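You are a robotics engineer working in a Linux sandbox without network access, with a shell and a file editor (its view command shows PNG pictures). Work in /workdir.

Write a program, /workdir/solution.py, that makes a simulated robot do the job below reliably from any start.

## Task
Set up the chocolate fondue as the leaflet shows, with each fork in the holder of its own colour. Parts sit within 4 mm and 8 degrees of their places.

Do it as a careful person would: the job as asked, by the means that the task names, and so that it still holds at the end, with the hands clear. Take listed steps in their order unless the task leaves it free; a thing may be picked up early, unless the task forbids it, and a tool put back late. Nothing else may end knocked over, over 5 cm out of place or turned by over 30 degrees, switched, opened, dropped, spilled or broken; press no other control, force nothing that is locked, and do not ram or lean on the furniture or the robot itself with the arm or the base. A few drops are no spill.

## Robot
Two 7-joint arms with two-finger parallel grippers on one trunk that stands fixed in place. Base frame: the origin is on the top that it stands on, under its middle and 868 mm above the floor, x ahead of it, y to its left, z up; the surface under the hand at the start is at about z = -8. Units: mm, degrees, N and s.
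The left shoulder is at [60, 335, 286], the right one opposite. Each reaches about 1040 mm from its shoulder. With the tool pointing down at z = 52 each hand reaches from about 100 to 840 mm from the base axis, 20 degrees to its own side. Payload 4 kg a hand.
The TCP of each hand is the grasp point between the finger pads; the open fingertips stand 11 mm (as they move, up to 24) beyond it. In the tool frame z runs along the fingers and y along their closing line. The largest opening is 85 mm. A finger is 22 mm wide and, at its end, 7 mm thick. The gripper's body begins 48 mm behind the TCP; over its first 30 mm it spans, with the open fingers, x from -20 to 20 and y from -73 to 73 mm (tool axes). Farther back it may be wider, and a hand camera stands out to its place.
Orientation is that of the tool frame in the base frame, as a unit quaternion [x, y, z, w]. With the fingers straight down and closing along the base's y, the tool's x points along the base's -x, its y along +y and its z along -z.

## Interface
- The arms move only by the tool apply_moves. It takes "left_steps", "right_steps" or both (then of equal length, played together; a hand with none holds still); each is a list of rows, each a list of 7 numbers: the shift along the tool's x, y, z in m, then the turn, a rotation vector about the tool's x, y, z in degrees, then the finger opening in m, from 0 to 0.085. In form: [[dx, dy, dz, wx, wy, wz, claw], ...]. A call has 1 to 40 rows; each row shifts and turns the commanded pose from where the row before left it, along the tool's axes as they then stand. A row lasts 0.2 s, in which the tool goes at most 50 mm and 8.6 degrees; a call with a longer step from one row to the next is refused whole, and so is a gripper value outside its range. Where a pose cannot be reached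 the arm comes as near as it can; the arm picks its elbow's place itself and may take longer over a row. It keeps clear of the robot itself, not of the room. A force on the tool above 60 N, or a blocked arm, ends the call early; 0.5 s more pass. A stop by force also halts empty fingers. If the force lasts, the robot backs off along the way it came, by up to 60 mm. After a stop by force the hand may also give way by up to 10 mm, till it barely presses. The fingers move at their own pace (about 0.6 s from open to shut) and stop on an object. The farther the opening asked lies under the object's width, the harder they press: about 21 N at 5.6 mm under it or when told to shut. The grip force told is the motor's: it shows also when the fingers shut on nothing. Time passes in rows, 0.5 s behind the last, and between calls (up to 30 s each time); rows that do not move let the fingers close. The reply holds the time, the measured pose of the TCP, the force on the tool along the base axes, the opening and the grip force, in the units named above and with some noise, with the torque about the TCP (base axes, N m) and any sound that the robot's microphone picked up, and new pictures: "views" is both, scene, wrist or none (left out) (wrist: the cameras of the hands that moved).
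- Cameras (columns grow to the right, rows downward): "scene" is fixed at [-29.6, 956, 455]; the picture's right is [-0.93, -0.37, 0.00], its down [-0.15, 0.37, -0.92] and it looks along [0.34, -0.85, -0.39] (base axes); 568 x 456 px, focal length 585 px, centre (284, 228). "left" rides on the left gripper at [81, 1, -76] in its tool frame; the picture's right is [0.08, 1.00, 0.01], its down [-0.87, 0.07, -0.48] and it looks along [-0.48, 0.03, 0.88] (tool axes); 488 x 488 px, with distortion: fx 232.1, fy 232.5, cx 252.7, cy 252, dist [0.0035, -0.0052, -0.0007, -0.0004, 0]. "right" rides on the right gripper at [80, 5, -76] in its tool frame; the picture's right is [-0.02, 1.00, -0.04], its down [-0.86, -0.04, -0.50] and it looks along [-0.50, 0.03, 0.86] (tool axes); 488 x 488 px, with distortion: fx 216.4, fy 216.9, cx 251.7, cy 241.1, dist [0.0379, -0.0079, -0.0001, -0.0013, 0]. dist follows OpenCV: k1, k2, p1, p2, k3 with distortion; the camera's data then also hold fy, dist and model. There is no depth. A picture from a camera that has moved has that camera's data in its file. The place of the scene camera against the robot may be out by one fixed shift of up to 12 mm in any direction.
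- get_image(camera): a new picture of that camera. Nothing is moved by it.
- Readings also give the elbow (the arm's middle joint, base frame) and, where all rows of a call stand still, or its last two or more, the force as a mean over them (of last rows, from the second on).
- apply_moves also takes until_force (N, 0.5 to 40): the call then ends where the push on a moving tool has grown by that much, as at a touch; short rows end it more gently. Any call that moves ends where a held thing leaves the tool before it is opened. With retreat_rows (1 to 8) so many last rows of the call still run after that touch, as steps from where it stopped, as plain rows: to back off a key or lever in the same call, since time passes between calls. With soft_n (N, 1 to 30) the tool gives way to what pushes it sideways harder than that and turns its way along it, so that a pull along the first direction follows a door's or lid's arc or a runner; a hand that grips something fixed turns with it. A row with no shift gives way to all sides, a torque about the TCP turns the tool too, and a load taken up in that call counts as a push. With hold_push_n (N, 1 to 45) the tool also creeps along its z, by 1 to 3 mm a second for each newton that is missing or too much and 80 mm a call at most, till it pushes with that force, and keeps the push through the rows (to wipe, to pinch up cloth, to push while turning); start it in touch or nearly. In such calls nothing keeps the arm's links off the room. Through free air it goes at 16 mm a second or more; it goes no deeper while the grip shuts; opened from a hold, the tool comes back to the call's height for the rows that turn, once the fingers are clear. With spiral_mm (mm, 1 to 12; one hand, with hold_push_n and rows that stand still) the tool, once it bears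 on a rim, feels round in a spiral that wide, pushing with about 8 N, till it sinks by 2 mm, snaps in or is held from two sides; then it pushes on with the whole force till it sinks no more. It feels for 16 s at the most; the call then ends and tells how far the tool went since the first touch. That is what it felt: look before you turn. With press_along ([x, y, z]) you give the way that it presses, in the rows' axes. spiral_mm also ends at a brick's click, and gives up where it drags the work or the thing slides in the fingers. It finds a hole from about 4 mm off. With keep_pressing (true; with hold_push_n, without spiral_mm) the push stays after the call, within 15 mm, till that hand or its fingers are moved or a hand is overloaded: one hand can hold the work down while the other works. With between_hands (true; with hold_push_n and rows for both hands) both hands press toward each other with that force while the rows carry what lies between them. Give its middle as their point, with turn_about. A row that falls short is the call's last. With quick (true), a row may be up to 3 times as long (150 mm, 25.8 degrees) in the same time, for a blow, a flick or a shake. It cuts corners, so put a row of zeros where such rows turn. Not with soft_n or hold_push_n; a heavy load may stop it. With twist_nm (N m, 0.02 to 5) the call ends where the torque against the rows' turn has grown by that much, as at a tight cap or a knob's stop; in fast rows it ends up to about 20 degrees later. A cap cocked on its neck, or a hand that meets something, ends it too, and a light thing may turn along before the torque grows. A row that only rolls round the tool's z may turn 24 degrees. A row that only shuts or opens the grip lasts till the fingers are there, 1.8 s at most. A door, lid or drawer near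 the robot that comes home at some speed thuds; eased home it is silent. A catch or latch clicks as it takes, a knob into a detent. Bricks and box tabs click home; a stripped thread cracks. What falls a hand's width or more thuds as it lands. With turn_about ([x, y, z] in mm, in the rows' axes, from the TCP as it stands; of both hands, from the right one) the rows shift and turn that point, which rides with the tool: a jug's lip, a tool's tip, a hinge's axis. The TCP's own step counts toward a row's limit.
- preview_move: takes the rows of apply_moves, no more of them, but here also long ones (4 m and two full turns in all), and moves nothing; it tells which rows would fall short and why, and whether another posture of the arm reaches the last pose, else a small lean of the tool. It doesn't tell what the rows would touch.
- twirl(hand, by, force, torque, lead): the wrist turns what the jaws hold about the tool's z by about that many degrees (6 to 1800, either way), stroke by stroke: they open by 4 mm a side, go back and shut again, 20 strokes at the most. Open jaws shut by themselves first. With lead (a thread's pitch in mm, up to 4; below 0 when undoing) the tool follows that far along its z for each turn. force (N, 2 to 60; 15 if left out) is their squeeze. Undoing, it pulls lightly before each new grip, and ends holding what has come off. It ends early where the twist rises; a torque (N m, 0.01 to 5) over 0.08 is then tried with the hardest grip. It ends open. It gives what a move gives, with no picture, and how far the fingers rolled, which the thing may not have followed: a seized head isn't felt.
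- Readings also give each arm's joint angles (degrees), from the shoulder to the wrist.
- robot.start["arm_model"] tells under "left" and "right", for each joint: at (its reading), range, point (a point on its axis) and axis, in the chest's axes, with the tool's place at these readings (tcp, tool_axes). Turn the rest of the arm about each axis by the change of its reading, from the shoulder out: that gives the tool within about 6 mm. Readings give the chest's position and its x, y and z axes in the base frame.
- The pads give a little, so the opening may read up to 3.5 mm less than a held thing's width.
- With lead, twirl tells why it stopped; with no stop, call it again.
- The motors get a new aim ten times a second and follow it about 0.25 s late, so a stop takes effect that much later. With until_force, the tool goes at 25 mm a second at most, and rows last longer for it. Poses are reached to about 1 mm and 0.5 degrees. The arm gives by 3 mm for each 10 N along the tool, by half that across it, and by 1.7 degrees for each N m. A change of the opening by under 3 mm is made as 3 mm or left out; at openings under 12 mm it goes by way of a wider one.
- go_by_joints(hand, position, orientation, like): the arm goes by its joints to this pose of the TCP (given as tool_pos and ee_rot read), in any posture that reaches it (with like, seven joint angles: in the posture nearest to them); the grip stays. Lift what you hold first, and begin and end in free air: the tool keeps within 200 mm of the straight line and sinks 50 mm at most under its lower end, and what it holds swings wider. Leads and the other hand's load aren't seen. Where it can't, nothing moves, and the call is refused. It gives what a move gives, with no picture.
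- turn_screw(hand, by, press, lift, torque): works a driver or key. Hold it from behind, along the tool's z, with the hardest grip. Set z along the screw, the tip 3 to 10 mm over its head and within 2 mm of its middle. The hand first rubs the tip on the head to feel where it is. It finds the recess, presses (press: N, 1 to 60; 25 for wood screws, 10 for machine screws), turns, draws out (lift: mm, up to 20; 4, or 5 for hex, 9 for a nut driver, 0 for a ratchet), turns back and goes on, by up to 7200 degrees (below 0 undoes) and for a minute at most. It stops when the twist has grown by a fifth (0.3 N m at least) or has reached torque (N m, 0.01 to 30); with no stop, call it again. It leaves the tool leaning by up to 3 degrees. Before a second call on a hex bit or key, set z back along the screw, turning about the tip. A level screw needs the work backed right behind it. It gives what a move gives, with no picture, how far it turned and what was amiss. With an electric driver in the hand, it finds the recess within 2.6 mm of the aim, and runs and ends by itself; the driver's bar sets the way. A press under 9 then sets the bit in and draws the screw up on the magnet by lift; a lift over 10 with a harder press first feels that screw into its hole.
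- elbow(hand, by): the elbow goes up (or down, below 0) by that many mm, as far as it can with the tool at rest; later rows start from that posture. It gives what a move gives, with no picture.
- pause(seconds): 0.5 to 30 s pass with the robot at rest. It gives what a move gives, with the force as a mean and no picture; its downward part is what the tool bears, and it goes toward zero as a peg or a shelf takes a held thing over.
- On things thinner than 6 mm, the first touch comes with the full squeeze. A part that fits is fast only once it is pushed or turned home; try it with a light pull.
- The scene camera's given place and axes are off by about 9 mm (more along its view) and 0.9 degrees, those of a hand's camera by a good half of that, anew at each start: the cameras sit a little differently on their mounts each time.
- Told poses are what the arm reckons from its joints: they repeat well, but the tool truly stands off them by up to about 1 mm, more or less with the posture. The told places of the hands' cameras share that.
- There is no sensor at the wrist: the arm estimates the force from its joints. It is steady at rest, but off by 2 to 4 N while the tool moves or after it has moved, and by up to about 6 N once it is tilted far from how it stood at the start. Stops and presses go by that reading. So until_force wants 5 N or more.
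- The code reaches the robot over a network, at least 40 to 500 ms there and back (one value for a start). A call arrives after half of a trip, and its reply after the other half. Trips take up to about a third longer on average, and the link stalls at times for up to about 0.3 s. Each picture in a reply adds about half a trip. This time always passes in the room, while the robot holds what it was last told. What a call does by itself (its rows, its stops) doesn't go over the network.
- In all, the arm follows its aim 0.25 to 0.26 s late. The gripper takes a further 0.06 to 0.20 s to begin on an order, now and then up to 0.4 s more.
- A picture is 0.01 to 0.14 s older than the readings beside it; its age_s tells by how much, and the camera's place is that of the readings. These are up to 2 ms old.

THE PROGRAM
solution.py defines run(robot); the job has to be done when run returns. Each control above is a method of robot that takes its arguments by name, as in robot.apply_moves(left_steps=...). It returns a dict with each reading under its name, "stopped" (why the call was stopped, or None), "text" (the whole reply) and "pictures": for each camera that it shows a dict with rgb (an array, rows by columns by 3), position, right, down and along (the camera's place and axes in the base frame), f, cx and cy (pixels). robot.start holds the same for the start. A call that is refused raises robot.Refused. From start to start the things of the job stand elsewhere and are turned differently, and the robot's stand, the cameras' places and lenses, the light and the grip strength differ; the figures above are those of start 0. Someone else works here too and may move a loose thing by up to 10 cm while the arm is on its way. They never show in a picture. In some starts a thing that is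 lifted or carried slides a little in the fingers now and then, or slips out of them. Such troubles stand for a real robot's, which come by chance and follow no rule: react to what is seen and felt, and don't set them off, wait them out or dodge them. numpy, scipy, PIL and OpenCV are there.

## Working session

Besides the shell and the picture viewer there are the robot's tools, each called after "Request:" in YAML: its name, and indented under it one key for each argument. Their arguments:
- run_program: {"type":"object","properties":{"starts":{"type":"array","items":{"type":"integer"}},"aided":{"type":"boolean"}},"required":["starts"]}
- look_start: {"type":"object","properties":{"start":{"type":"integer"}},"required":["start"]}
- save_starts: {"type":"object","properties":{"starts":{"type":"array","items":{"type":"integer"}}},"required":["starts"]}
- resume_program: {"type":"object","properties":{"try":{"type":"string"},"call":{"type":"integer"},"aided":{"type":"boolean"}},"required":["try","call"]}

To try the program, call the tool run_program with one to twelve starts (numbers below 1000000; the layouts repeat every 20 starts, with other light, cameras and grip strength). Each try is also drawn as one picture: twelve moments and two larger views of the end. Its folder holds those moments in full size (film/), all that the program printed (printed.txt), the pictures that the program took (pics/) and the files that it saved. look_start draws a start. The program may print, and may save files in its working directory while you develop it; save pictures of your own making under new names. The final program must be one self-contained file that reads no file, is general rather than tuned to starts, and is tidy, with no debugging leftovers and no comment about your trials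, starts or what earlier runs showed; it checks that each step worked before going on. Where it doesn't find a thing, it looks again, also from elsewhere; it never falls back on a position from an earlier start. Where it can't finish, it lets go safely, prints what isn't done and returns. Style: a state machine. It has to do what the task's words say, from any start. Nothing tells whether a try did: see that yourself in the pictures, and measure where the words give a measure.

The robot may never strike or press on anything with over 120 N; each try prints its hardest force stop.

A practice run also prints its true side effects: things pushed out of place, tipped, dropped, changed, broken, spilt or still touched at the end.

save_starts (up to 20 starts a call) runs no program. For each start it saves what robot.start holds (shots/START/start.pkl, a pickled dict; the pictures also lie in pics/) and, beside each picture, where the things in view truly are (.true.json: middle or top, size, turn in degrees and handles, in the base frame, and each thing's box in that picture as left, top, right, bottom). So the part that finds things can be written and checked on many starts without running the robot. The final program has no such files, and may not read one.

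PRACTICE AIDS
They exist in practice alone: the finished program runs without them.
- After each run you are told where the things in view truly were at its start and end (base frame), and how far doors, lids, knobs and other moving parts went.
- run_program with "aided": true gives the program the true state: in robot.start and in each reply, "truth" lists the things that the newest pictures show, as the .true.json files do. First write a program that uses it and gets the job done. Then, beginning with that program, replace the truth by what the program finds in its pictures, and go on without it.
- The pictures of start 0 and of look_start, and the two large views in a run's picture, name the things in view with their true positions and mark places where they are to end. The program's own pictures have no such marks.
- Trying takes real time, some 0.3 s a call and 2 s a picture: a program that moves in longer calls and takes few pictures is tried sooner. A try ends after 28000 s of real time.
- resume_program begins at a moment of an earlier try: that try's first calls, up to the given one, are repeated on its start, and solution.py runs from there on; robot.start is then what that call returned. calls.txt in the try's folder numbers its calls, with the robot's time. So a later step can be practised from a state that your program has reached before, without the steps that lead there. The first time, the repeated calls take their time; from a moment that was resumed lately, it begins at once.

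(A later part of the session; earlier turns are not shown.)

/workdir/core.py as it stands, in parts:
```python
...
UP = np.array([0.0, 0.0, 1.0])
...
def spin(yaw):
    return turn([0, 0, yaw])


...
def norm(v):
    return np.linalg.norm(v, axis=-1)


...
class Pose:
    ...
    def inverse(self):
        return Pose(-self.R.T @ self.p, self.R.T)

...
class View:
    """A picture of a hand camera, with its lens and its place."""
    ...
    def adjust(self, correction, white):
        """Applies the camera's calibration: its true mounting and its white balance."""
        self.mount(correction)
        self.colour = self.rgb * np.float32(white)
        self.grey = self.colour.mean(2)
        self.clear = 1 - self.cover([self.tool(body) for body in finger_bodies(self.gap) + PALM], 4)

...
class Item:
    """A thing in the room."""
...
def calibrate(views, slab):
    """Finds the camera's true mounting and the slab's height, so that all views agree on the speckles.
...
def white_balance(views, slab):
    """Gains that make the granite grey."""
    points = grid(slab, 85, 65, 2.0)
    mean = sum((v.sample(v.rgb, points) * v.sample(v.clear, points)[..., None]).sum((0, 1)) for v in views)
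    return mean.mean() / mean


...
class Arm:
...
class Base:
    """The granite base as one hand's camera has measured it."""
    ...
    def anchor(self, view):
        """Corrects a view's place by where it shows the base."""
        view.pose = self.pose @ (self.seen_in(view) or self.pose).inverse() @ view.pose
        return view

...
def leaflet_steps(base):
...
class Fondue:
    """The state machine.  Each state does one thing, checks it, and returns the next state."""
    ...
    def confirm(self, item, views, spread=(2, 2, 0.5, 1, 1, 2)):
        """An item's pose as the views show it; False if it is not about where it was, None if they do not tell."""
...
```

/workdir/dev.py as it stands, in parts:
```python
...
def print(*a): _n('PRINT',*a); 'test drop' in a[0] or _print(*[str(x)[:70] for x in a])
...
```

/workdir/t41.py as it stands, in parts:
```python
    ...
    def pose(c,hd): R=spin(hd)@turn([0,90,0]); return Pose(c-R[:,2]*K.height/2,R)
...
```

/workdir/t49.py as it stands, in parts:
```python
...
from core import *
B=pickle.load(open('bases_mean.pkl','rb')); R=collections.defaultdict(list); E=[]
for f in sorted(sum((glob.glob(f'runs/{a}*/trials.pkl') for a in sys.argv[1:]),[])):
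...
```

View /workdir/runs/031_start174/film.png

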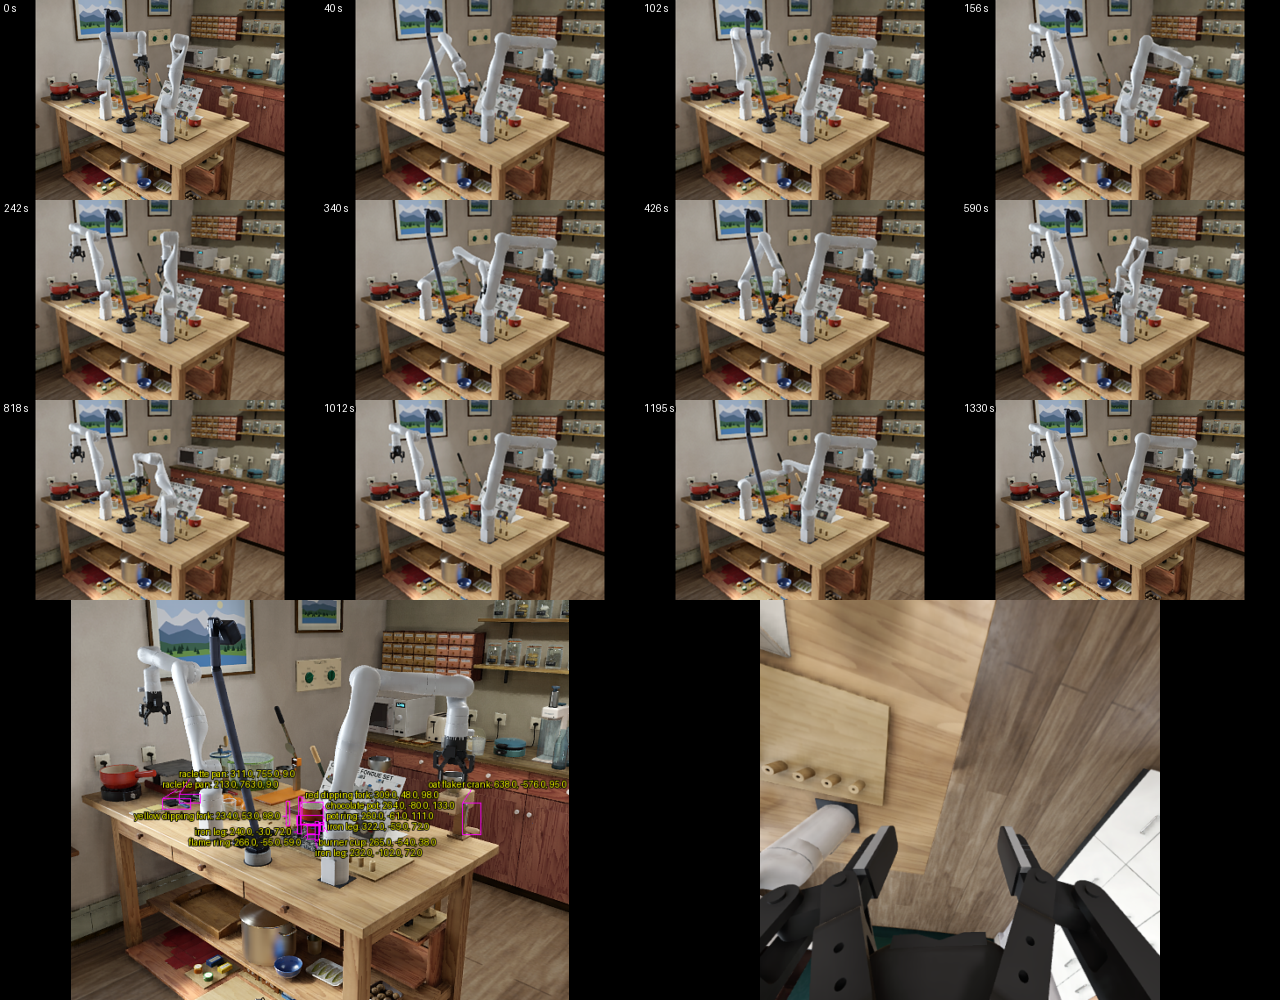

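```bash
cd /workdir && ls runs/031_start170/pics | tail -12; ls runs/031_start170/pics | wc -l; cat runs/031_start170/pics/$(ls runs/031_start170/pics | grep json | tail -1); tail -12 runs/031_start170/calls.txt | cut -c1-200; cat lg.py | head -40
```

```text
436_right.json
436_right.png
442_right.json
442_right.png
445_right.json
445_right.png
448_right.json
448_right.png
451_right.json
451_right.png
454_right.json
454_right.png
268
{"position": [216.7, 31.1, 300.2], "right": [0.7365, 0.6764, -0.0118], "down": [0.5324, -0.5687, 0.6271], "along": [0.4174, -0.4681, -0.7788], "f": 181.6, "cx": 241.2, "cy": 252.0, "fy": 181.4, "dist": [0.0133, 0.0009, -0.0035, -0.0011, 0], "model": "radial", "age_s": 0.028}397 934.6 s preview_move
398 937.7 s apply_moves
399 938.5 s apply_moves
400 938.7 s preview_move
401 941.4 s apply_moves
402 942.2 s apply_moves
403 942.5 s preview_move
404 945.6 s apply_moves
405 946.4 s apply_moves
406 954.3 s apply_moves
407 955.4 s go_by_joints
408 960.1 s go_by_joints
from off import *
def loadrun(d):
    D=pickle.load(open(f'runs/{d}/log.pkl','rb')); out=[]
    for step,state,h,e in D['log']:
        for p in e['pictures'].values(): p['rgb']=cv2.imdecode(p['rgb'],1)[...,::-1]
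        if h in e['pictures']: out.append((e['n'],step,state,h,e,(lambda e=e,h=h:_v(e,h,D['cal'][h]))))
    p,R,s=D['bases']['left']
    return out,Pose(p,R),s
def _v(e,h,c):
    v=mkview(e,h); v.adjust(*c); return v
```

```bash
cd /workdir && cat src/40_fit.py src/45_calib.py
```

```text
# ---------------------------------------------------------------- finding and fitting parts

# Hue, its leeway and the least saturation.
PAINTS = {"red": (0, 19, 0.42), "copper": (21, 13, 0.48), "yellow": (52, 16, 0.45),
          "green": (122, 40, 0.25), "blue": (214, 28, 0.25)}


def paint(view, name):
    """For each pixel, how well it matches a paint, from 0 to 1."""
    hue, saturation, _ = cv2.split(cv2.cvtColor(view.colour / 255, cv2.COLOR_RGB2HSV))
    shade = view.grey / np.median(view.grey[view.clear > 0])
    if name == "iron":
        return np.float32(ramp(shade, 0.78, 0.48) * ramp(saturation, 0.5, 0.3))
    if name == "grey":
        return np.float32(ramp(saturation, 0.26, 0.14))
    middle, width, least = PAINTS[name]
    return np.float32(ramp(np.abs(wrap(hue - middle)), width + 2, width - 2)
                      * ramp(saturation, least - 0.06, least + 0.06) * ramp(shade, 0.15, 0.25))


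def contrast_image(view):
    r, g, b = cv2.split(view.colour)
    return cv2.merge([view.grey, r - g, b - g])


def edge_field(image):
    """Edge strength times (cos, sin) of twice the direction across the edge."""
    image = blur(image, 0.7)
    gy, gx = np.gradient(image / (blur(image[..., 0], 4)[..., None] + 20), axis=(0, 1))
    tensor = np.stack([(gx * gx - gy * gy).sum(2), (2 * gx * gy).sum(2)], -1)
    return tensor / ((gx * gx + gy * gy).sum(2)[..., None] + 0.03 ** 2)


def candidates(kind, views, centre, half, count):
    """The likeliest spots for a part that stands upright within a box round `centre`: [(score, point)]."""
    step = 1.5
    reach = step * np.ceil(max(p[3] for p in kind.probes) / step)
    floor = grid(Pose(np.asarray(centre, float)), half[0] + reach, half[1] + reach, step)
    offsets = grid(Pose(np.zeros(3)), reach, reach, step)
    distance, direction = norm(offsets), 2 * np.arctan2(offsets[..., 1], offsets[..., 0])
    paints = {name: [paint(v, name) for v in views] for name in {p[0] for p in kind.probes} - {"rim"}}
    score = 0
    for name, z, inner, outer, weight in kind.probes:
        points = floor + z * UP
        seen = [v.sample(v.clear, points) > 0.99 for v in views]
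        total = np.maximum(np.sum(seen, 0), 3)
        band = (distance >= inner) & (distance <= outer)
        kernel = np.float32(weight * band / band.sum())
        if name == "rim":
            mean = sum(edge_field(v.sample(contrast_image(v), points)) * s[..., None]
                       for v, s in zip(views, seen)) / total[..., None]
            layers = [(mean[..., 0], kernel * np.cos(direction)), (mean[..., 1], kernel * np.sin(direction))]
        else:
            layers = [(sum(v.sample(p, points) * s for v, p, s in zip(views, paints[name], seen)) / total, kernel)]
        score = score + sum(cv2.filter2D(np.float32(layer), -1, np.float32(k)) for layer, k in layers)
    inner = slice(int(reach / step), -int(reach / step))
    score, floor, found = score[inner, inner], floor[inner, inner], []
    for _ in range(count):
        at = np.unravel_index(score.argmax(), score.shape)
        found.append((float(score[at]), floor[at]))
        score[norm(floor - floor[at]) < max(16, 0.6 * kind.radius)] = -1
    return found


def blocked(tubes, points, eye, both_ways):
    """Whether the line of sight to each point runs through the tubes (if both_ways, also behind it)."""
    ray = eye - points
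    rise = np.where(np.abs(ray[:, 2]) < 1e-6, 1e-6, ray[:, 2])
    flat = ray[:, :2]
    hit = np.zeros(len(points), bool)
    for t in tubes:
        ends = np.sort([(t.z0 + 0.2 - points[:, 2]) / rise, (t.z1 - 0.2 - points[:, 2]) / rise], 0)
        enter, leave = np.maximum(ends[0], np.where(both_ways, -9, 0)), np.minimum(ends[1], 1)
        start = points[:, :2] - (t.x, t.y)
        nearest = np.clip(-(start * flat).sum(1) / ((flat * flat).sum(1) + 1e-9), enter, leave)
        near, a, b = (norm(start + s[:, None] * flat) for s in (nearest, enter, leave))
        through_hole = np.maximum(a, b) <= t.hole + 0.2 * (t.hole > 0)
        hit |= (enter < leave) & (near < min(t.radius, t.top_radius) - 0.2) & ~through_hole
    return hit


def outline(tubes, eye):
    """Points and directions of the edges of a part that show from `eye`, in the part's axes."""
    points, directions, marked = [], [], []
    for t in (t for t in tubes if t.drawn):
        middle = np.array([t.x, t.y, 0])
        circles = {(t.z0, t.radius), (t.z0, t.hole)} | {(t.z1, r) for r in (t.top_radius, t.hole, *t.marked)}
        for z, r in sorted(c for c in circles if c[1] > 2):
            a = around(int(np.clip(1.8 * r, 12, 64)))
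            points.append(middle + polar(r, a, z))
            directions.append(polar(1, a + 90))
            marked.append(np.full(len(a), z == t.z1 and r in t.marked))
        bearing = np.degrees(np.arctan2(eye[1] - t.y, eye[0] - t.x))
        away = np.hypot(eye[0] - t.x, eye[1] - t.y)
        share = (np.arange(int((t.z1 - t.z0) / 3)) + 0.5) * 3 / (t.z1 - t.z0)
        for side in (-1, 1) if away > 1.3 * t.radius else ():
            a = bearing + side * np.degrees(np.arccos(t.radius / away))
            low, high = polar(t.radius, a, t.z0), polar(t.top_radius, a, t.z1)
            points.append(middle + low + share[:, None] * (high - low))
            directions.append(np.tile(unit(high - low), (len(share), 1)))
            marked.append(np.zeros(len(share), bool))
    points, directions, marked = map(np.concatenate, (points, directions, marked))
    shown = ~blocked(tubes, points, eye, ~marked)
    return points[shown], directions[shown]


def find_edges(view, points, directions, reach):
    """Looks across each model edge for the picture's edge, up to `reach` mm away.

    An edge must be plain on one side, which those of the granite's speckles are not.
    Returns the normals of the planes through the camera and the edges, and which edges were found.
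    """
    pixels = view.project(points)
    along = unit(view.project(points + 0.1 * directions) - pixels)
    across = along[:, ::-1] * (1, -1)
    span = np.maximum(reach * view.focal[0] / norm(points - view.pose.p), 1.2)[:, None]
    offsets = span * np.linspace(-1, 1, 17)
    line = pixels[:, None] + offsets[..., None] * across[:, None]
    image = contrast_image(view)
    ahead, behind = (sum(lookup(image, line + (side * across + k * along)[:, None]) for k in (-1, 0, 1)) / 3
                     for side in (0.8, -0.8))
    strength = norm(ahead - behind) / ((ahead + behind)[..., 0].mean(1, keepdims=True) / 2 + 20)
    flanks = np.array([[lookup(view.grey, line + (side * across + k * along)[:, None]) for k in np.linspace(-3, 3, 5)]
                       for side in (1.8, -1.8)])
    plain = (flanks.std(1) < 0.1 * (flanks.mean(1) + 20)).any(0)
    crest = (strength[:, 1:-1] >= strength[:, :-2]) & (strength[:, 1:-1] >= strength[:, 2:]) & plain[:, 1:-1]
    best = 1 + (crest * strength[:, 1:-1] * np.hanning(23)[4:-4]).argmax(1)
    row = np.arange(len(points))
    found = crest[row, best - 1] & (strength[row, best] > 0.05)
    shift = offsets[row, best] + span[:, 0] / 8 * peak(*(strength[row, best + k] for k in (-1, 0, 1)))
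    rays = view.rays(pixels + np.where(found, shift, 0)[:, None] * across) @ view.pose.R.T
    return unit(np.cross(rays, directions)), found


def visible_outline(kind, pose, view, others):
    points, directions = outline(kind.tubes, pose.inverse()(view.pose.p))
    points, directions = pose(points), directions @ pose.R.T
    shown = view.sample(view.clear, points) > 0.99
    shown &= norm(np.cross(unit(points - view.pose.p), directions)) > 0.2
    for other in others:
        into = other.pose.inverse()
        shown &= ~blocked(other.kind.tubes, into(points), into(view.pose.p), False)
    return points[shown], directions[shown]


@dataclass
class Fit:
    pose: Pose
    support: float = 0.0    # share of the model's edges that the pictures show
    count: int = 0          # number of the model's edge points that were in view
    growth: float = 1.0
    lead: float = 1.0       # by how much it beats the fit of the part turned end for end


def fit(kind, pose, views, spread, reaches=(3, 2, 1.2), others=(), growth=0.0, pivot=None):
    """Moves a part's model onto the edges in the views.

    `spread` is how far the pose may be off: (x, y, z, about x, about y, about z), in the axes of
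    `pivot`, or else in the part's own.
    """
    pivot, result, drift = pivot or pose, Fit(pose), np.zeros(7)
    on_pivot = pivot.inverse() @ pose
    prior = np.diag(1 / np.maximum([*spread[:3], *np.radians(spread[3:]), growth], 1e-5))
    for reach in reaches:
        rows, errors, scales, count = [], [], [], 0
        for view in views:
            points, directions = visible_outline(kind.scaled(result.growth), result.pose, view, others)
            count += len(points)
            if len(points):
                normals, found = find_edges(view, points, directions, reach)
                points, normals = points[found], normals[found]
                arm = points - pivot(drift[:3])
                rows.append(np.c_[normals @ pivot.R, np.cross(arm, normals) @ pivot.R, (arm * normals).sum(1)])
                errors.append(((points - view.pose.p) * normals).sum(1))
                scales.append(0.2 + 0.3 * norm(points - view.pose.p) / view.focal[0])
        if not count:
            return Fit(pose)
        rows, errors, scales = map(np.concatenate, (rows, errors, scales))
        x = np.zeros(7)
        for loose in np.geomspace(max(reach / 0.5, 1), 1, 6):
            weight = 0.5 / scales / np.sqrt(1 + ((errors + rows @ x) / (scales * loose)) ** 2)
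            x = np.linalg.lstsq(np.vstack([rows * weight[:, None], prior]),
                                -np.concatenate([errors * weight, prior @ drift]), rcond=None)[0]
        drift += x
        support = (np.abs(errors + rows @ x) < 1.6 * scales).sum() / count
        change = Pose(drift[:3].copy(), turn(np.degrees(drift[3:6])))
        result = Fit(pivot @ change @ on_pivot, support, count, 1 + drift[6])
    return result


def paint_at(views, name, points, unseen=0.5):
    """How well the views show a paint at each of the points."""
    seen = [v.sample(v.clear, points) > 0.99 for v in views]
    return (sum(v.sample(paint(v, name), points) * s for v, s in zip(views, seen)) + 0.01 * unseen) / (sum(seen) + 0.01)


def turned_to_key(kind, pose, views):
    """The pose, turned about its axis till the part's eyes, dots or handle lie where they are seen."""
    name, points, share = kind.key
    yaws = np.arange(0, kind.period, 1.0)
    score = np.sign(share) * paint_at(views, name, np.array([pose(points @ spin(y).T) for y in yaws])).mean(1)
    top = np.clip(score - 0.5 * (score.max() + np.median(score)), 0, None)
    top *= np.abs(wrap(yaws - yaws[score.argmax()], kind.period)) < 20
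    phase = np.angle((top * np.exp(2j * np.pi * yaws / kind.period)).sum())
    return pose @ Pose(np.zeros(3), spin(phase * kind.period / (2 * np.pi)))


def settle(kind, point, views, others=()):
    """The best fit of a part near a candidate spot: upright if that fits well, else leaning."""
    pose = Pose(point)
    if kind.period:
        pose = turned_to_key(kind, pose, views)
    best = fit(kind, pose, views, (3, 3, 1, 1, 1, 2), (3, 2, 1.2), others)
    top = Pose(kind.height * UP)
    leans = [np.zeros(3)] + [polar(0.7 * kind.may_lean, a) for a in around(6) if kind.may_lean > 3]
    for lean in leans:
        if best.support > 0.75 and lean.any():
            break
        start = (pose @ top).nudged(np.r_[0, 0, 0, lean]) @ top.inverse()
        tried = fit(kind, start, views, (8, 8, 5, 12, 12, 2), (6, 4, 2.5, 1.5, 1.2), others)
        if tried.support > best.support + 0.03:
            best = tried
    return replace(best, pose=turned_to_key(kind, best.pose, views)) if kind.period not in (0, 120) else best


def convincing(kind, found, views):
    """Whether a fit shows that the part is really there.  Where the edges are clear, a sheen may hide some paint."""
    if kind.key:
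        name, points, share = kind.key
        if paint_at(views, name, found.pose(points), unseen=1).mean() < share * (0.4 if found.support > 0.78 else 1):
            return False
    return found.support >= kind.least[1]
# ---------------------------------------------------------------- the granite as a calibration target

def find_granite(view, level):
    """Rough pose of the speckled slab in one picture, or None."""
    step = 1.5
    points = grid(Pose(np.array([*view.pose.p[:2], level])), 330, 330, step)
    seen = view.sample(view.clear, points) > 0.99
    shade = np.log(view.sample(view.grey, points) + 12)
    detail = blur(shade, 0.8) - blur(shade, 2.5)
    speckle = np.minimum(*[blur(np.abs(np.gradient(detail, axis=a)), 3) for a in (0, 1)])
    speckle = speckle * cv2.erode(np.uint8(seen), np.ones((15, 15), np.uint8))
    speckle = ramp(speckle / np.quantile(speckle, 0.96), 0.25, 0.6)[::2, ::2].astype(np.float32)
    best, found = 0.6, None
    for yaw in np.arange(-180, 0, 3.0):
        local = np.abs(grid(Pose(np.zeros(3), spin(-yaw)), 180, 180, 2 * step)[..., :2])
        inside = (local < SLAB_HALF).all(-1)
        border = (local < SLAB_HALF + 18).all(-1) & ~inside
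        score = cv2.filter2D(speckle, -1, np.float32(inside / inside.sum() - border / border.sum()))
        at = np.unravel_index(score.argmax(), score.shape)
        if score[at] > best:
            best, found = score[at], Pose(points[::2, ::2][at], spin(yaw))
    return found


def match_patches(reference, image, spots, half, search):
    """Where the patches of `reference` round the spots lie in `image`; NaN where unsure."""
    found = np.full((len(spots), 2), np.nan)
    for k, (x, y) in enumerate(spots):
        patch = reference[y - half:y + half + 1, x - half:x + half + 1]
        if patch.min() <= 0 or patch.std() < 0.15 * patch.mean():
            continue
        x0, y0 = max(x - half - search, 0), max(y - half - search, 0)
        score = cv2.matchTemplate(image[y0:y + half + search + 1, x0:x + half + search + 1], patch,
                                  cv2.TM_CCOEFF_NORMED)
        _, best, _, (i, j) = cv2.minMaxLoc(score)
        if best > 0.7 and 0 < i < score.shape[1] - 1 and 0 < j < score.shape[0] - 1:
            found[k] = x0 + half + i + peak(*score[j, i - 1:i + 2]), y0 + half + j + peak(*score[j - 1:j + 2, i])
    return found


def peak(before, top, after):
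    """Offset of a parabola's top from the middle one of three samples."""
    return 0.5 * (before - after) / np.minimum(before - 2 * top + after, -1e-6)


class SlabPicture:
    """The slab's top as seen from straight above, on a fixed grid."""
    STEP, HALF = 0.7, 12

    def __init__(self, pose):
        self.pose = pose
        self.points = grid(pose, *(SLAB_HALF + 22), self.STEP)
        rim = int(36 / self.STEP)
        rows, columns = self.points.shape[:2]
        self.spots = np.array([(x, y) for x in range(rim, columns - rim, 20) for y in range(rim, rows - rim, 20)])

    def of(self, view):
        return view.sample(view.grey, self.points) * (view.sample(view.clear, self.points) > 0.99)

    def place(self, spots):
        return self.points[0, 0] + self.STEP * spots @ self.pose.R[:, :2].T

    def track(self, reference, view, search):
        """Pixels of the view that show the reference's spots."""
        return view.project(self.place(match_patches(reference, self.of(view), self.spots, self.HALF, search)))


def calibrate(views, slab):
    """Finds the camera's true mounting and the slab's height, so that all views agree on the speckles.

    Returns (mounting, each view's own small correction, height), or None if too little was matched.
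    """
    mounting, own, level = np.zeros(6), np.zeros((len(views), 6)), slab.p[2]
    for search in (30, 6, 3):
        sheet = SlabPicture(Pose(np.array([*slab.p[:2], level]), slab.R))
        reference = sheet.of(views[0])
        pixels = [views[0].project(sheet.place(sheet.spots))] + [sheet.track(reference, v, search) for v in views[1:]]
        rays = np.array([v.rays(p) for v, p in zip(views, pixels)])
        rays = rays[:, np.isfinite(rays[..., 0]).sum(0) >= 3]
        seen = np.isfinite(rays[..., 0])
        if (seen.sum(1) >= 15).sum() < 4:
            return None
        rays = np.nan_to_num(rays, nan=1.0)
        slack = OWN_ERROR * (1e-3 if search > 6 else 1)

        def misfit(x):
            for view, extra in zip(views, x[7:].reshape(-1, 6)):
                view.mount(x[:6] + extra * slack)
            hits = np.array([v.on_level(r, x[6]) for v, r in zip(views, rays)])
            weight = (800 * seen / np.array([norm(h - v.pose.p) for v, h in zip(views, hits)]))[..., None]
            mean = (hits * weight ** 2).sum(0) / (weight ** 2).sum(0)
            apart = ((hits - mean) * weight)[seen][:, :2].ravel()
            return np.concatenate([soften(apart), x[:3] / 8, x[3:6] / 0.6, x[7:]])

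        x = least_squares(misfit, np.concatenate([mounting, [level], (own / slack).ravel()]), max_nfev=15).x
        mounting, level, own = x[:6], x[6], x[7:].reshape(-1, 6) * slack
        if np.median(np.abs(misfit(x))) > 2:
            return None
    return mounting, own, level


def soften(residual):
    """Makes large residuals count less than their square."""
    return residual / (1 + (residual / 2) ** 2) ** 0.25


def white_balance(views, slab):
    """Gains that make the granite grey."""
    points = grid(slab, 85, 65, 2.0)
    mean = sum((v.sample(v.rgb, points) * v.sample(v.clear, points)[..., None]).sum((0, 1)) for v in views)
    return mean.mean() / mean
```

```bash
cd /workdir && cat > remeasure.py <<'P'
import sys,glob,json,pickle
from core import *
B=pickle.load(open('bases_mean.pkl','rb'))
MOUNT=Pose(np.array([80.,2,-76]),Rotation.from_matrix(np.array([[0,1,0],[-.866,0,-.5],[-.5,0,.866]]).T).as_matrix())
def load(f):
    p=json.load(open(f[:-3]+'json')); p['rgb']=cv2.imread(f)[...,::-1]
    cam=Pose(np.array(p['position']),Rotation.from_matrix(np.array([p['right'],p['down'],p['along']]).T).as_matrix())
    return View(p,cam@MOUNT.inverse(),85)
tiles=[]
for d in sorted(glob.glob(f'runs/{sys.argv[1]}_start*')):
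    n=int(d.split('start')[1]); fs=sorted(glob.glob(d+'/pics/*.png'),key=lambda f:int(f.split('/')[-1].split('_')[0]))
    fs=[f for f in fs if not f.split('/')[-1].startswith('000')]
    hand=fs[-1].split('_')[-1][:-4]; hf=[f for f in fs if hand in f]
    cal=[load(f) for f in (hf[1:9] if hand=='left' else hf[:8])]; cal=cal[3:]+cal[:3]
    x,y,z,yaw,s=B[n%20]; slab=Pose(np.array([x,y,z]),spin(yaw))
    m,own,level=calibrate(cal,slab); slab.p[2]=level; w=white_balance(cal,slab)
    for v,e in zip(cal,own): v.adjust(m+e,w)
    base=Base(cal,slab); views=[load(f) for f in hf[-4:]]
    for v in views: v.adjust(m,w); base.anchor(v)
    F=Fondue.__new__(Fondue); F.bases={'left':base}; F.arm=Arm(None,'left'); F.glass=[];F.loose=[]; F.steps=leaflet_steps(base)
    for st in F.steps: st.placed=Item(st.kind,base.pose@Pose(st.spot))
    o=[]
    for st in F.steps[-5:]:
        p=F.confirm(st.placed,views,(2,2,2,2,2,3))
        if not p: o.append(st.name+' ??'); continue
        off=base.pose.inverse()@p; h=st.kind.height/2*UP
        o.append(f"{st.name[:3]} foot {norm(off.p-st.spot):.1f} mid {norm(off(h)-st.spot-h):.1f} lean {off.lean:.1f}"+(f" yaw {off.yaw:.1f}" if st.name=='pot' else ''))
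    print(n,hand,' | '.join(o),flush=True)
    t=cv2.imread(hf[-2]); t=cv2.resize(t[20:400,54:434],(330,330)); cv2.putText(t,str(n),(5,20),0,.7,(0,255,255),2); tiles.append(t)
while len(tiles)%4: tiles.append(0*tiles[0])
cv2.imwrite(f'ends_{sys.argv[1]}.png',np.vstack([np.hstack(tiles[k:k+4]) for k in range(0,len(tiles),4)]))
P
time python3 remeasure.py 031
```

```text
163 left pot foot 0.9 mid 0.8 lean 0.5 yaw -0.1 | red foot 0.5 mid 2.7 lean 2.0 | yel foot 0.4 mid 2.8 lean 2.3 | gre foot 1.3 mid 2.7 lean 2.6 | blu foot 0.6 mid 3.2 lean 2.8
164 right pot foot 1.0 mid 0.9 lean 0.4 yaw 1.7 | red foot 0.9 mid 2.7 lean 1.5 | yel foot 0.3 mid 3.0 lean 2.4 | gre foot 1.0 mid 1.0 lean 0.3 | blu foot 0.9 mid 2.5 lean 1.7
165 left pot foot 1.9 mid 1.8 lean 0.7 yaw -1.5 | red foot 0.3 mid 2.5 lean 1.9 | yel foot 0.5 mid 2.5 lean 1.7 | gre foot 0.3 mid 3.0 lean 2.1 | blu foot 0.3 mid 2.2 lean 1.5
166 left pot foot 1.4 mid 1.5 lean 0.4 yaw -0.7 | red foot 0.7 mid 2.5 lean 1.8 | yel foot 0.5 mid 2.8 lean 2.1 | gre foot 0.8 mid 2.7 lean 2.7 | blu foot 0.6 mid 2.8 lean 1.8
167 right pot foot 1.0 mid 1.0 lean 0.3 yaw 1.2 | red foot 0.2 mid 3.2 lean 2.3 | yel foot 0.6 mid 2.7 lean 2.2 | gre foot 1.0 mid 3.0 lean 2.5 | blu foot 1.2 mid 2.7 lean 1.6
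168 right pot foot 1.5 mid 1.3 lean 0.5 yaw -0.2 | red foot 0.4 mid 2.9 lean 2.1 | yel foot 0.7 mid 3.1 lean 2.9 | gre foot 0.9 mid 3.0 lean 1.9 | blu foot 0.8 mid 3.3 lean 2.3
169 right pot foot 1.4 mid 1.2 lean 0.4 yaw 1.8 | red foot 0.4 mid 2.9 lean 2.1 | yel foot 0.3 mid 2.7 lean 2.0 | gre foot 1.6 mid 2.7 lean 2.0 | blu foot 1.5 mid 2.9 lean 2.6
170 right pot foot 2.3 mid 2.0 lean 0.7 yaw 1.7 | red foot 0.3 mid 3.2 lean 2.5 | yel foot 0.7 mid 2.9 lean 2.7 | gre foot 0.5 mid 2.8 lean 1.8 | blu foot 0.8 mid 2.9 lean 1.9
171 right pot foot 1.2 mid 1.2 lean 0.5 yaw -0.5 | red foot 0.8 mid 3.2 lean 2.2 | yel foot 0.3 mid 2.6 lean 2.3 | gre foot 0.4 mid 3.1 lean 2.6 | blu foot 0.4 mid 2.6 lean 1.8
172 right pot foot 0.9 mid 1.0 lean 0.4 yaw -0.0 | red foot 0.8 mid 2.9 lean 1.6 | yel foot 0.6 mid 2.5 lean 1.7 | gre foot 0.7 mid 2.7 lean 2.6 | blu foot 1.0 mid 3.3 lean 2.8
173 right pot foot 1.9 mid 1.7 lean 1.7 yaw 5.4 | red foot 0.9 mid 0.1 lean 0.7 | yel foot 0.2 mid 2.8 lean 2.3 | gre foot 0.7 mid 3.3 lean 2.2 | blu foot 1.1 mid 3.1 lean 2.3
174 left pot foot 1.6 mid 1.5 lean 0.2 yaw 0.9 | red foot 0.5 mid 2.4 lean 1.6 | yel foot 1.0 mid 2.5 lean 1.6 | gre foot 0.5 mid 2.7 lean 1.9 | blu foot 0.6 mid 2.9 lean 2.0
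real	1m5.585s
user	1m15.088s
sys	0m0.384s
```

View /workdir/ends_031.png

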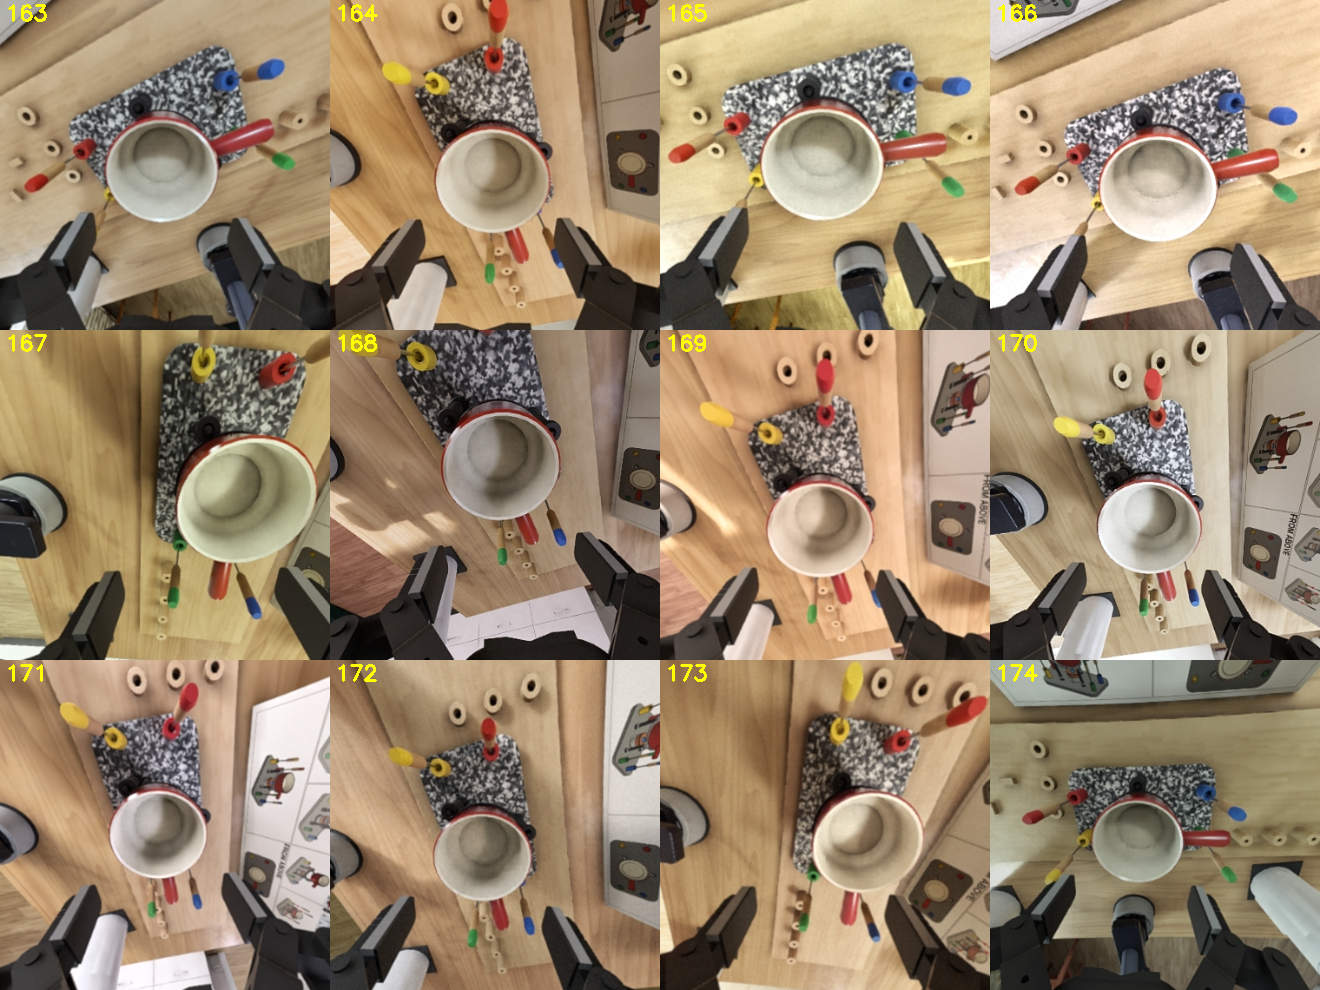

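```bash
cd /workdir && ls *.png | head -80; cat runs/031_start173/printed.txt
```

```text
ends_031.png
The leg may have moved.
The fondue is set up.
```

```bash
cd /workdir && python3 - <<'P'
import glob,cv2,numpy as np,json
d='runs/031_start173'
fs=sorted(glob.glob(d+'/pics/*.png'),key=lambda f:int(f.split('/')[-1].split('_')[0]))
k=[i for i,f in enumerate(fs) if i>60 and json.load(open(f[:-3]+'json'))['position'][1]<-150][0]
T=[]
for f in fs[k-1:k+7]:
    t=cv2.resize(cv2.imread(f),(380,380)); cv2.putText(t,f.split('/')[-1],(5,20),0,.6,(0,255,255),2); T.append(t); print(f,json.load(open(f[:-3]+'json'))['position'])
cv2.imwrite('/tmp/a.png',np.vstack([np.hstack(T[:4]),np.hstack(T[4:])]))
P
```

```text
runs/031_start173/pics/326_right.png [360.9, 37.5, 302.8]
runs/031_start173/pics/330_right.png [390.2, -185.1, 262.6]
runs/031_start173/pics/332_right.png [389.7, -185.3, 191.5]
runs/031_start173/pics/336_right.png [390.0, -186.1, 151.4]
runs/031_start173/pics/338_right.png [389.2, -186.1, 201.0]
runs/031_start173/pics/340_right.png [288.8, -17.1, 291.4]
runs/031_start173/pics/344_right.png [288.7, -14.9, 245.6]
runs/031_start173/pics/349_right.png [289.0, -15.7, 336.0]
```

View /tmp/a.png

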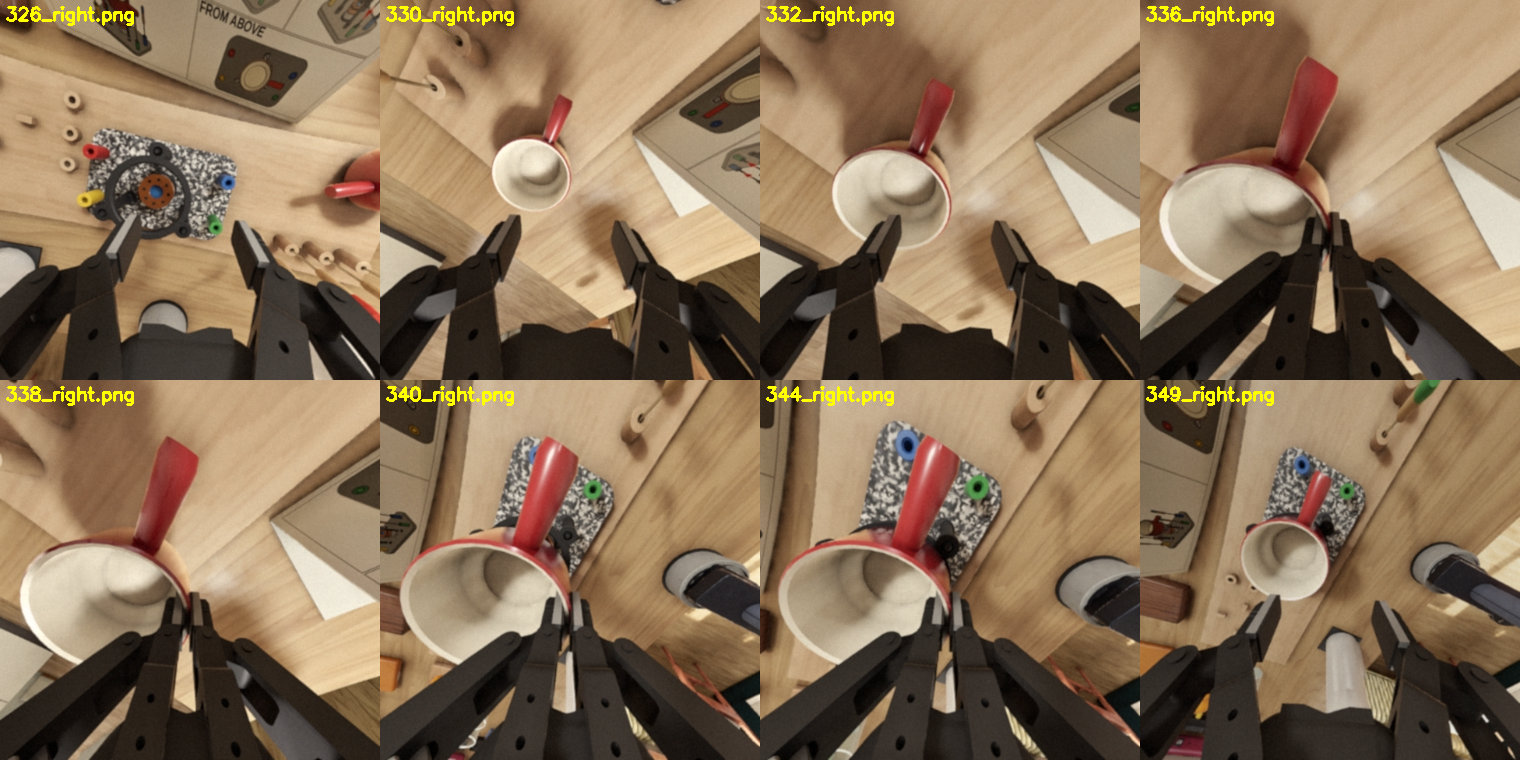

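```bash
cd /workdir && grep -n -E "== pot [a-z]+ t|loose pot \[|TRUE chocolate|confirm pot v|plan pot (left|right)|hold" runs/030_start153/log.txt | awk '/loose pot/ {print} /plan pot/ {f=1} f {print}' | head -40; cat dev.py
```

```text
34:  loose pot [409.2 -275.6 7.4] lean 0.4 yaw 113.2
510:  plan pot left [-284 -5 0] held [-38 -5 0] open 30 cost 8.7 place [301.4 76.3 103.1] lean 0.0 yaw -88.0
511:== pot approach t=751.2
514:     TRUE chocolate pot [399.0, -252.0, 40.0] z [8.0, 73.0] tilt 0 yaw 113.0
515:   confirm pot v1 sup 0.90 n 186 d [-0.1 -0.1 -0.6] -> [409.1 -275.7 6.8] lean 0.8 yaw 113.2 mid [409.4 -275.5 39.2]
520:     TRUE chocolate pot [399.0, -252.0, 40.0] z [8.0, 73.0] tilt 0 yaw 113.0
521:   confirm pot v1 sup 0.85 n 178 d [-0.2 -0.2 -0.4] -> [409.0 -275.8 7.1] lean 0.9 yaw 113.2 mid [409.4 -275.5 39.4]
522:   confirm pot v2 sup 0.88 n 364 d [-0.1 -0.3 -0.6] -> [409.1 -275.8 6.8] lean 0.8 yaw 113.1 mid [409.4 -275.5 39.2]
523:== pot grasp t=766.0
528:     TRUE chocolate pot [401.0, -252.0, 41.0] z [8.0, 73.0] tilt 0 yaw 112.0
529:   hold sup 0.74 n 122  d [0.4 -1.5 0.1] rot [0.2 0.2 0.1] -> [410.2 -276.9 6.7] lean 1.0 yaw 112.8
530:== pot lift t=773.3
533:     TRUE chocolate pot [401.0, -252.0, 91.0] z [58.0, 123.0] tilt 0 yaw 112.0
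534:   hold sup 0.69 n 123  d [0.7 -1.6 -0.5] rot [1.0 -0.0 0.5] -> [410.5 -276.2 57.7] lean 0.9 yaw 112.7
535:== pot carry t=776.9
538:     TRUE chocolate pot [302.0, 51.0, 181.0] z [147.0, 215.0] tilt 1 yaw -88.0
539:   hold sup 0.66 n 125  d [1.5 -1.5 -0.3] rot [1.3 0.5 0.6] -> [302.0 77.0 147.6] lean 0.4 yaw -88.2
541:== pot seat t=785.1
546:     TRUE chocolate pot [301.0, 51.0, 137.0] z [103.0, 171.0] tilt 1 yaw -88.0
547:   hold sup 0.67 n 123  d [1.4 -1.9 -0.6] rot [1.5 0.7 0.4] -> [300.4 77.0 103.7] lean 0.5 yaw -88.0
549:== pot release t=795.0
552:== pot verify t=801.4
555:     TRUE chocolate pot [301.0, 51.0, 136.0] z [103.0, 168.0] tilt 0 yaw -88.0
557:   confirm pot v1 sup 0.77 n 185 d [-0.6 0.5 -1.2] -> [300.8 76.8 101.9] lean 1.0 yaw -87.9 mid [300.3 76.6 134.3]
558:== pot choose t=804.0
578:   hold sup 0.97 n 33  d [-0.0 0.1 0.2] rot [-0.0 -0.0 0.0] -> [258.1 -173.5 7.4] lean 0.5 yaw -0.1
583:   hold sup 0.97 n 33  d [-0.0 0.3 -0.1] rot [-0.1 -0.0 0.0] -> [258.5 -173.6 57.6] lean 0.5 yaw -0.1
588:   hold sup 0.58 n 33  d [-0.0 0.1 -0.1] rot [-0.0 0.0 0.0] -> [334.9 183.7 123.5] lean 0.4 yaw -28.1
597:   hold sup 0.91 n 35  d [-0.0 0.1 0.2] rot [-0.0 -0.0 0.0] -> [336.2 184.4 24.6] lean 0.3 yaw -28.0
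632:   hold sup 1.00 n 29  d [-0.0 -0.0 0.0] rot [0.0 -0.0 0.0] -> [260.6 -288.2 7.9] lean 2.2 yaw 0.4
637:   hold sup 1.00 n 28  d [0.0 -0.2 0.2] rot [0.1 0.0 0.0] -> [260.2 -288.6 58.2] lean 2.3 yaw 0.4
642:   hold sup 0.23 n 31  d [0.0 -0.2 0.2] rot [0.1 0.0 0.0] -> [260.0 182.8 124.5] lean 0.2 yaw 167.0
650:   hold sup 0.22 n 32  d [0.0 -0.2 0.2] rot [0.1 0.0 0.0] -> [260.0 182.9 95.6] lean 0.3 yaw 166.9
657:   hold sup 0.26 n 31  d [0.0 -0.2 0.2] rot [0.1 0.0 0.0] -> [260.1 182.3 95.4] lean 0.2 yaw 167.0
664:   hold sup 0.32 n 31  d [0.0 -0.2 0.2] rot [0.1 0.0 0.0] -> [259.4 179.5 95.3] lean 0.3 yaw 166.9
671:   hold sup 0.23 n 31  d [0.0 -0.2 0.2] rot [0.1 0.0 0.0] -> [259.9 183.0 95.1] lean 0.2 yaw 166.9
678:   hold sup 0.31 n 32  d [0.0 -0.2 0.2] rot [0.1 0.0 0.0] -> [260.2 179.2 95.3] lean 0.2 yaw 166.9
685:   hold sup 0.26 n 31  d [0.0 -0.2 0.2] rot [0.1 0.0 0.0] -> [259.9 182.7 95.0] lean 0.2 yaw 167.0
693:   hold sup 0.19 n 31  d [0.0 -0.2 0.2] rot [0.1 0.0 0.0] -> [259.5 187.2 54.5] lean 0.3 yaw 166.9
738:   hold sup 0.50 n 10  d [0.0 -0.0 0.1] rot [0.0 0.0 0.0] -> [273.5 236.6 9.3] lean 40.6 yaw -94.7
# ======================= DEV TAIL =======================
import pickle as _pk, time as _tm, traceback as _tb
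_LOG=[]; _TXT=[]; _ST={'state':'', 'step':'','quiet':0}
def _f(v,d=1): return '['+' '.join(f'{x:.{d}f}' for x in np.ravel(v))+']'
def _n(*a): _TXT.append(' '.join(str(x) for x in a))
def _ps(p): return f'{_f(p.p)} lean {p.lean:.1f} yaw {p.yaw:.1f}'
_NM=lambda st:{'burner cup':'cup','fuel tub':'fuel','pot':'chocolate pot'}.get(st,st.replace('fork','dip').rstrip(' 123'))
_print=print
def print(*a): _n('PRINT',*a); 'test drop' in a[0] or _print(*[str(x)[:70] for x in a])
_ask=Link.ask
def _logged(self,control,**a):
    r=_ask(self,control,**a); h=a.get('hand') or ('left' if 'left_steps' in a else 'right'); _ST['n']=_ST.get('n',0)+1
    if control=='preview_move':
        if 'fall short' in r['text']: _n('  preview',r['text'][:170])
        return r
    e={k:v for k,v in r.items() if k!='pictures'}; e['pictures']={}; e['n']=_ST['n']
    for c,p in (r.get('pictures') or {}).items():
        if c==h or c=='scene': e['pictures'][c]=dict(p)
    job=_ST['job']; e['in_hand']=job.in_hand and (job.in_hand.p,job.in_hand.R)
    _LOG.append((_ST['step'],_ST['state'],h,e))
    if _ST['state'] not in('find_base','measure_base','survey','search') or r['stopped'] or 'out of reach' in r['text']:
        R=Rotation.from_quat(r[h+'_ee_rot']).as_matrix()
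        _n(f"  #{_ST['n']} {h[0]} {control[:2]} {len(a.get(h+'_steps',[]))}",*[k[:5] for k in a if k not in(h+'_steps','views','hand','position','like','orientation')],'p',_f(r[h+'_tool_pos']),'a',_f(angles(R,-150)),'F',_f(r[h+'_contact_force']),'gap',r[h+'_finger_gap'],'j',_f(r[h+'_joint angles'],0),'STOP '+str(r['stopped'])[:90] if r['stopped'] else '', 'PIC' if e['pictures'] else '')
        known=('t:','left_','right_','chest','left joints','right joints','head pan')
        for l in r['text'].split('\n'):
            if l.strip() and not l.startswith(known) and l.strip()!=str(r['stopped']): _n('     TEXT',l[:200])
        nm=_NM(_ST['step'])
        if e['pictures']:
            for t in r.get('truth') or []:
                if nm and nm in t['name'] and 'centre' in t and (nm!='leg' or norm(np.array(t['centre'][:2])-r[h+'_tool_pos'][:2])<35): _n('     TRUE',t['name'],t['centre'],'z',t.get('foot_top_z'),'tilt',t.get('tilt'),'yaw',t.get('yaw'))
    return r
Link.ask=_logged
def _wrap(name):
    f=getattr(Fondue,name)
    def g(self,*a,**k):
        _ST['state']=name; _ST['step']=getattr(getattr(self,'step',None),'name',''); _n('==',_ST['step'],name,f"t={self.link.reply['t']}")
        out=f(self,*a,**k)
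        if name=='measure_base':
            b=self.bases.get(self.arm.name); b and _n('  base',_ps(b.pose),round(b.size,4),_f(self.arm.mounting,2))
        if name in('survey',):
            for i in self.loose: _n('  loose',i.kind.name,_ps(i.pose))
        if name=='choose' and out==self.approach: P=self.plan; _n('  plan' if self.direct else '  plan REST',self.step.name,P.arm.name,_f(angles((P.item.pose@P.held).R,-150),0),'held',_f(angles(P.held.R),0),'open',round(P.opening),'cost',round(P.cost,1),'place',_ps(P.place))
        if name in('seat',) and self.in_hand: _n('  part rel target',_ps(self.target.inverse()@self.arm.tool@self.in_hand))
        return out
    g.__name__=name; setattr(Fondue,name,g)
for _name in 'shove find_base measure_base survey search choose approach grasp lift carry seat centre rest release verify recover audit finish'.split():
    if hasattr(Fondue,_name): _wrap(_name)
_fit=fit
def fit(kind,pose,views,*a,**k):
    r=_fit(kind,pose,views,*a,**k)
    if 0: _n(f'   fit {kind.name} v{len(views)} sup {r.support:.2f} n {r.count} ok {int(convincing(kind,r,views))} d',_f(r.pose.p-pose.p),'rot',_f(rotvec(r.pose.R@pose.R.T)),'->',_ps(r.pose))
    return r
_conf=Fondue.confirm
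def _c(self,item,views,*a):
    r=_conf(self,item,views,*a); f=_fit(item.kind,r or item.pose,views,(1,1,.5,.3,.3,.5),others=[t for t in self.things() if t is not item])
    if r is False or a or _ST['state'] not in('verify',): _n(f'   confirm {item.kind.name} v{len(views)} sup {f.support:.2f} n {f.count}',r and ('d '+_f(r.p-item.pose.p)+' -> '+_ps(r)+' mid '+_f(r(item.kind.height/2*UP)))); return r
Fondue.confirm=_c
_hold=Fondue.check_hold
def _h(self,view,*x):
    a,g=self.in_hand,self.grasped; _hold(self,view,*x); f=_fit(self.step.kind,view.tool@self.in_hand,[view],(.1,)*6,(1.2,))
    _n(f'   hold sup {f.support:.2f} n {f.count}','SLID' if g is not self.grasped else '','d',_f(self.in_hand.p-g.p),'rot',_f(rotvec(self.in_hand.R@g.R.T)),'->',_ps(view.tool@self.in_hand))
Fondue.check_hold=_h
_insp=Fondue.inspect
def _i(self,item):
    st=_ST['state']; _ST['state']='inspect'; _n('   INSPECT',item.kind.name,'mid',_f(item.middle),'lean',round(item.pose.lean)); n=len(self.loose); _insp(self,item); _ST['state']=st
    _n('   INSPECTED',len(self.loose)==n and (_f(self.loose[-1].middle),round(float(self.loose[-1].pose.lean),1),'VAGUE'*int(self.loose[-1].vague),_f(self.loose[-1].pose.axis,2)))
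Fondue.inspect=_i
_ff=Fondue.find_fallen
def _g(self,kind,*a):
    r=_ff(self,kind,*a); _n('   fallen',kind.name,f'{r.support:.2f} lead {r.lead:.3f} @{_f(r.pose(kind.height/2*UP),1)} lean {r.pose.lean:.1f} {_f(r.pose.axis,2)}'); return r
Fondue.find_fallen=_g
_fs=Fondue.find_standing
def _k(self,kind,*a):
    r=_fs(self,kind,*a); r and _n('   standing',kind.name,f'{r.support:.2f}',_ps(r.pose)); return r
Fondue.find_standing=_k
_seen=Base.seen_in
def _s(self,view,*a,**k):
    r=_seen(self,view,*a,**k); _n('   base seen',None if r is None else (_f(r.p-self.pose.p,2),round(float(r.yaw-self.pose.yaw),2))); return r
Base.seen_in=_s
def run(robot):
    job=_ST['job']=Fondue(robot); job.MOST_SETBACKS=_ST.get('most',10)
    try: job.run()
    except Exception: _n(_tb.format_exc()); _print(_tb.format_exc()[-600:])
    finally:
        open('log.txt','w').write('\n'.join(_TXT)+'\n')
        for *_,e in _LOG:
            for p in e['pictures'].values(): p['rgb']=cv2.imencode('.jpg',np.ascontiguousarray(np.uint8(p['rgb'])[...,::-1]),[cv2.IMWRITE_JPEG_QUALITY,98,cv2.IMWRITE_JPEG_SAMPLING_FACTOR,cv2.IMWRITE_JPEG_SAMPLING_FACTOR_444])[1]
        _pk.dump(dict(log=_LOG,cal={h:(a.mounting,a.white) for h,a in job.arms.items()},bases={h:(b.pose.p,b.pose.R,b.size) for h,b in job.bases.items()}),open('log.pkl','wb'))
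```

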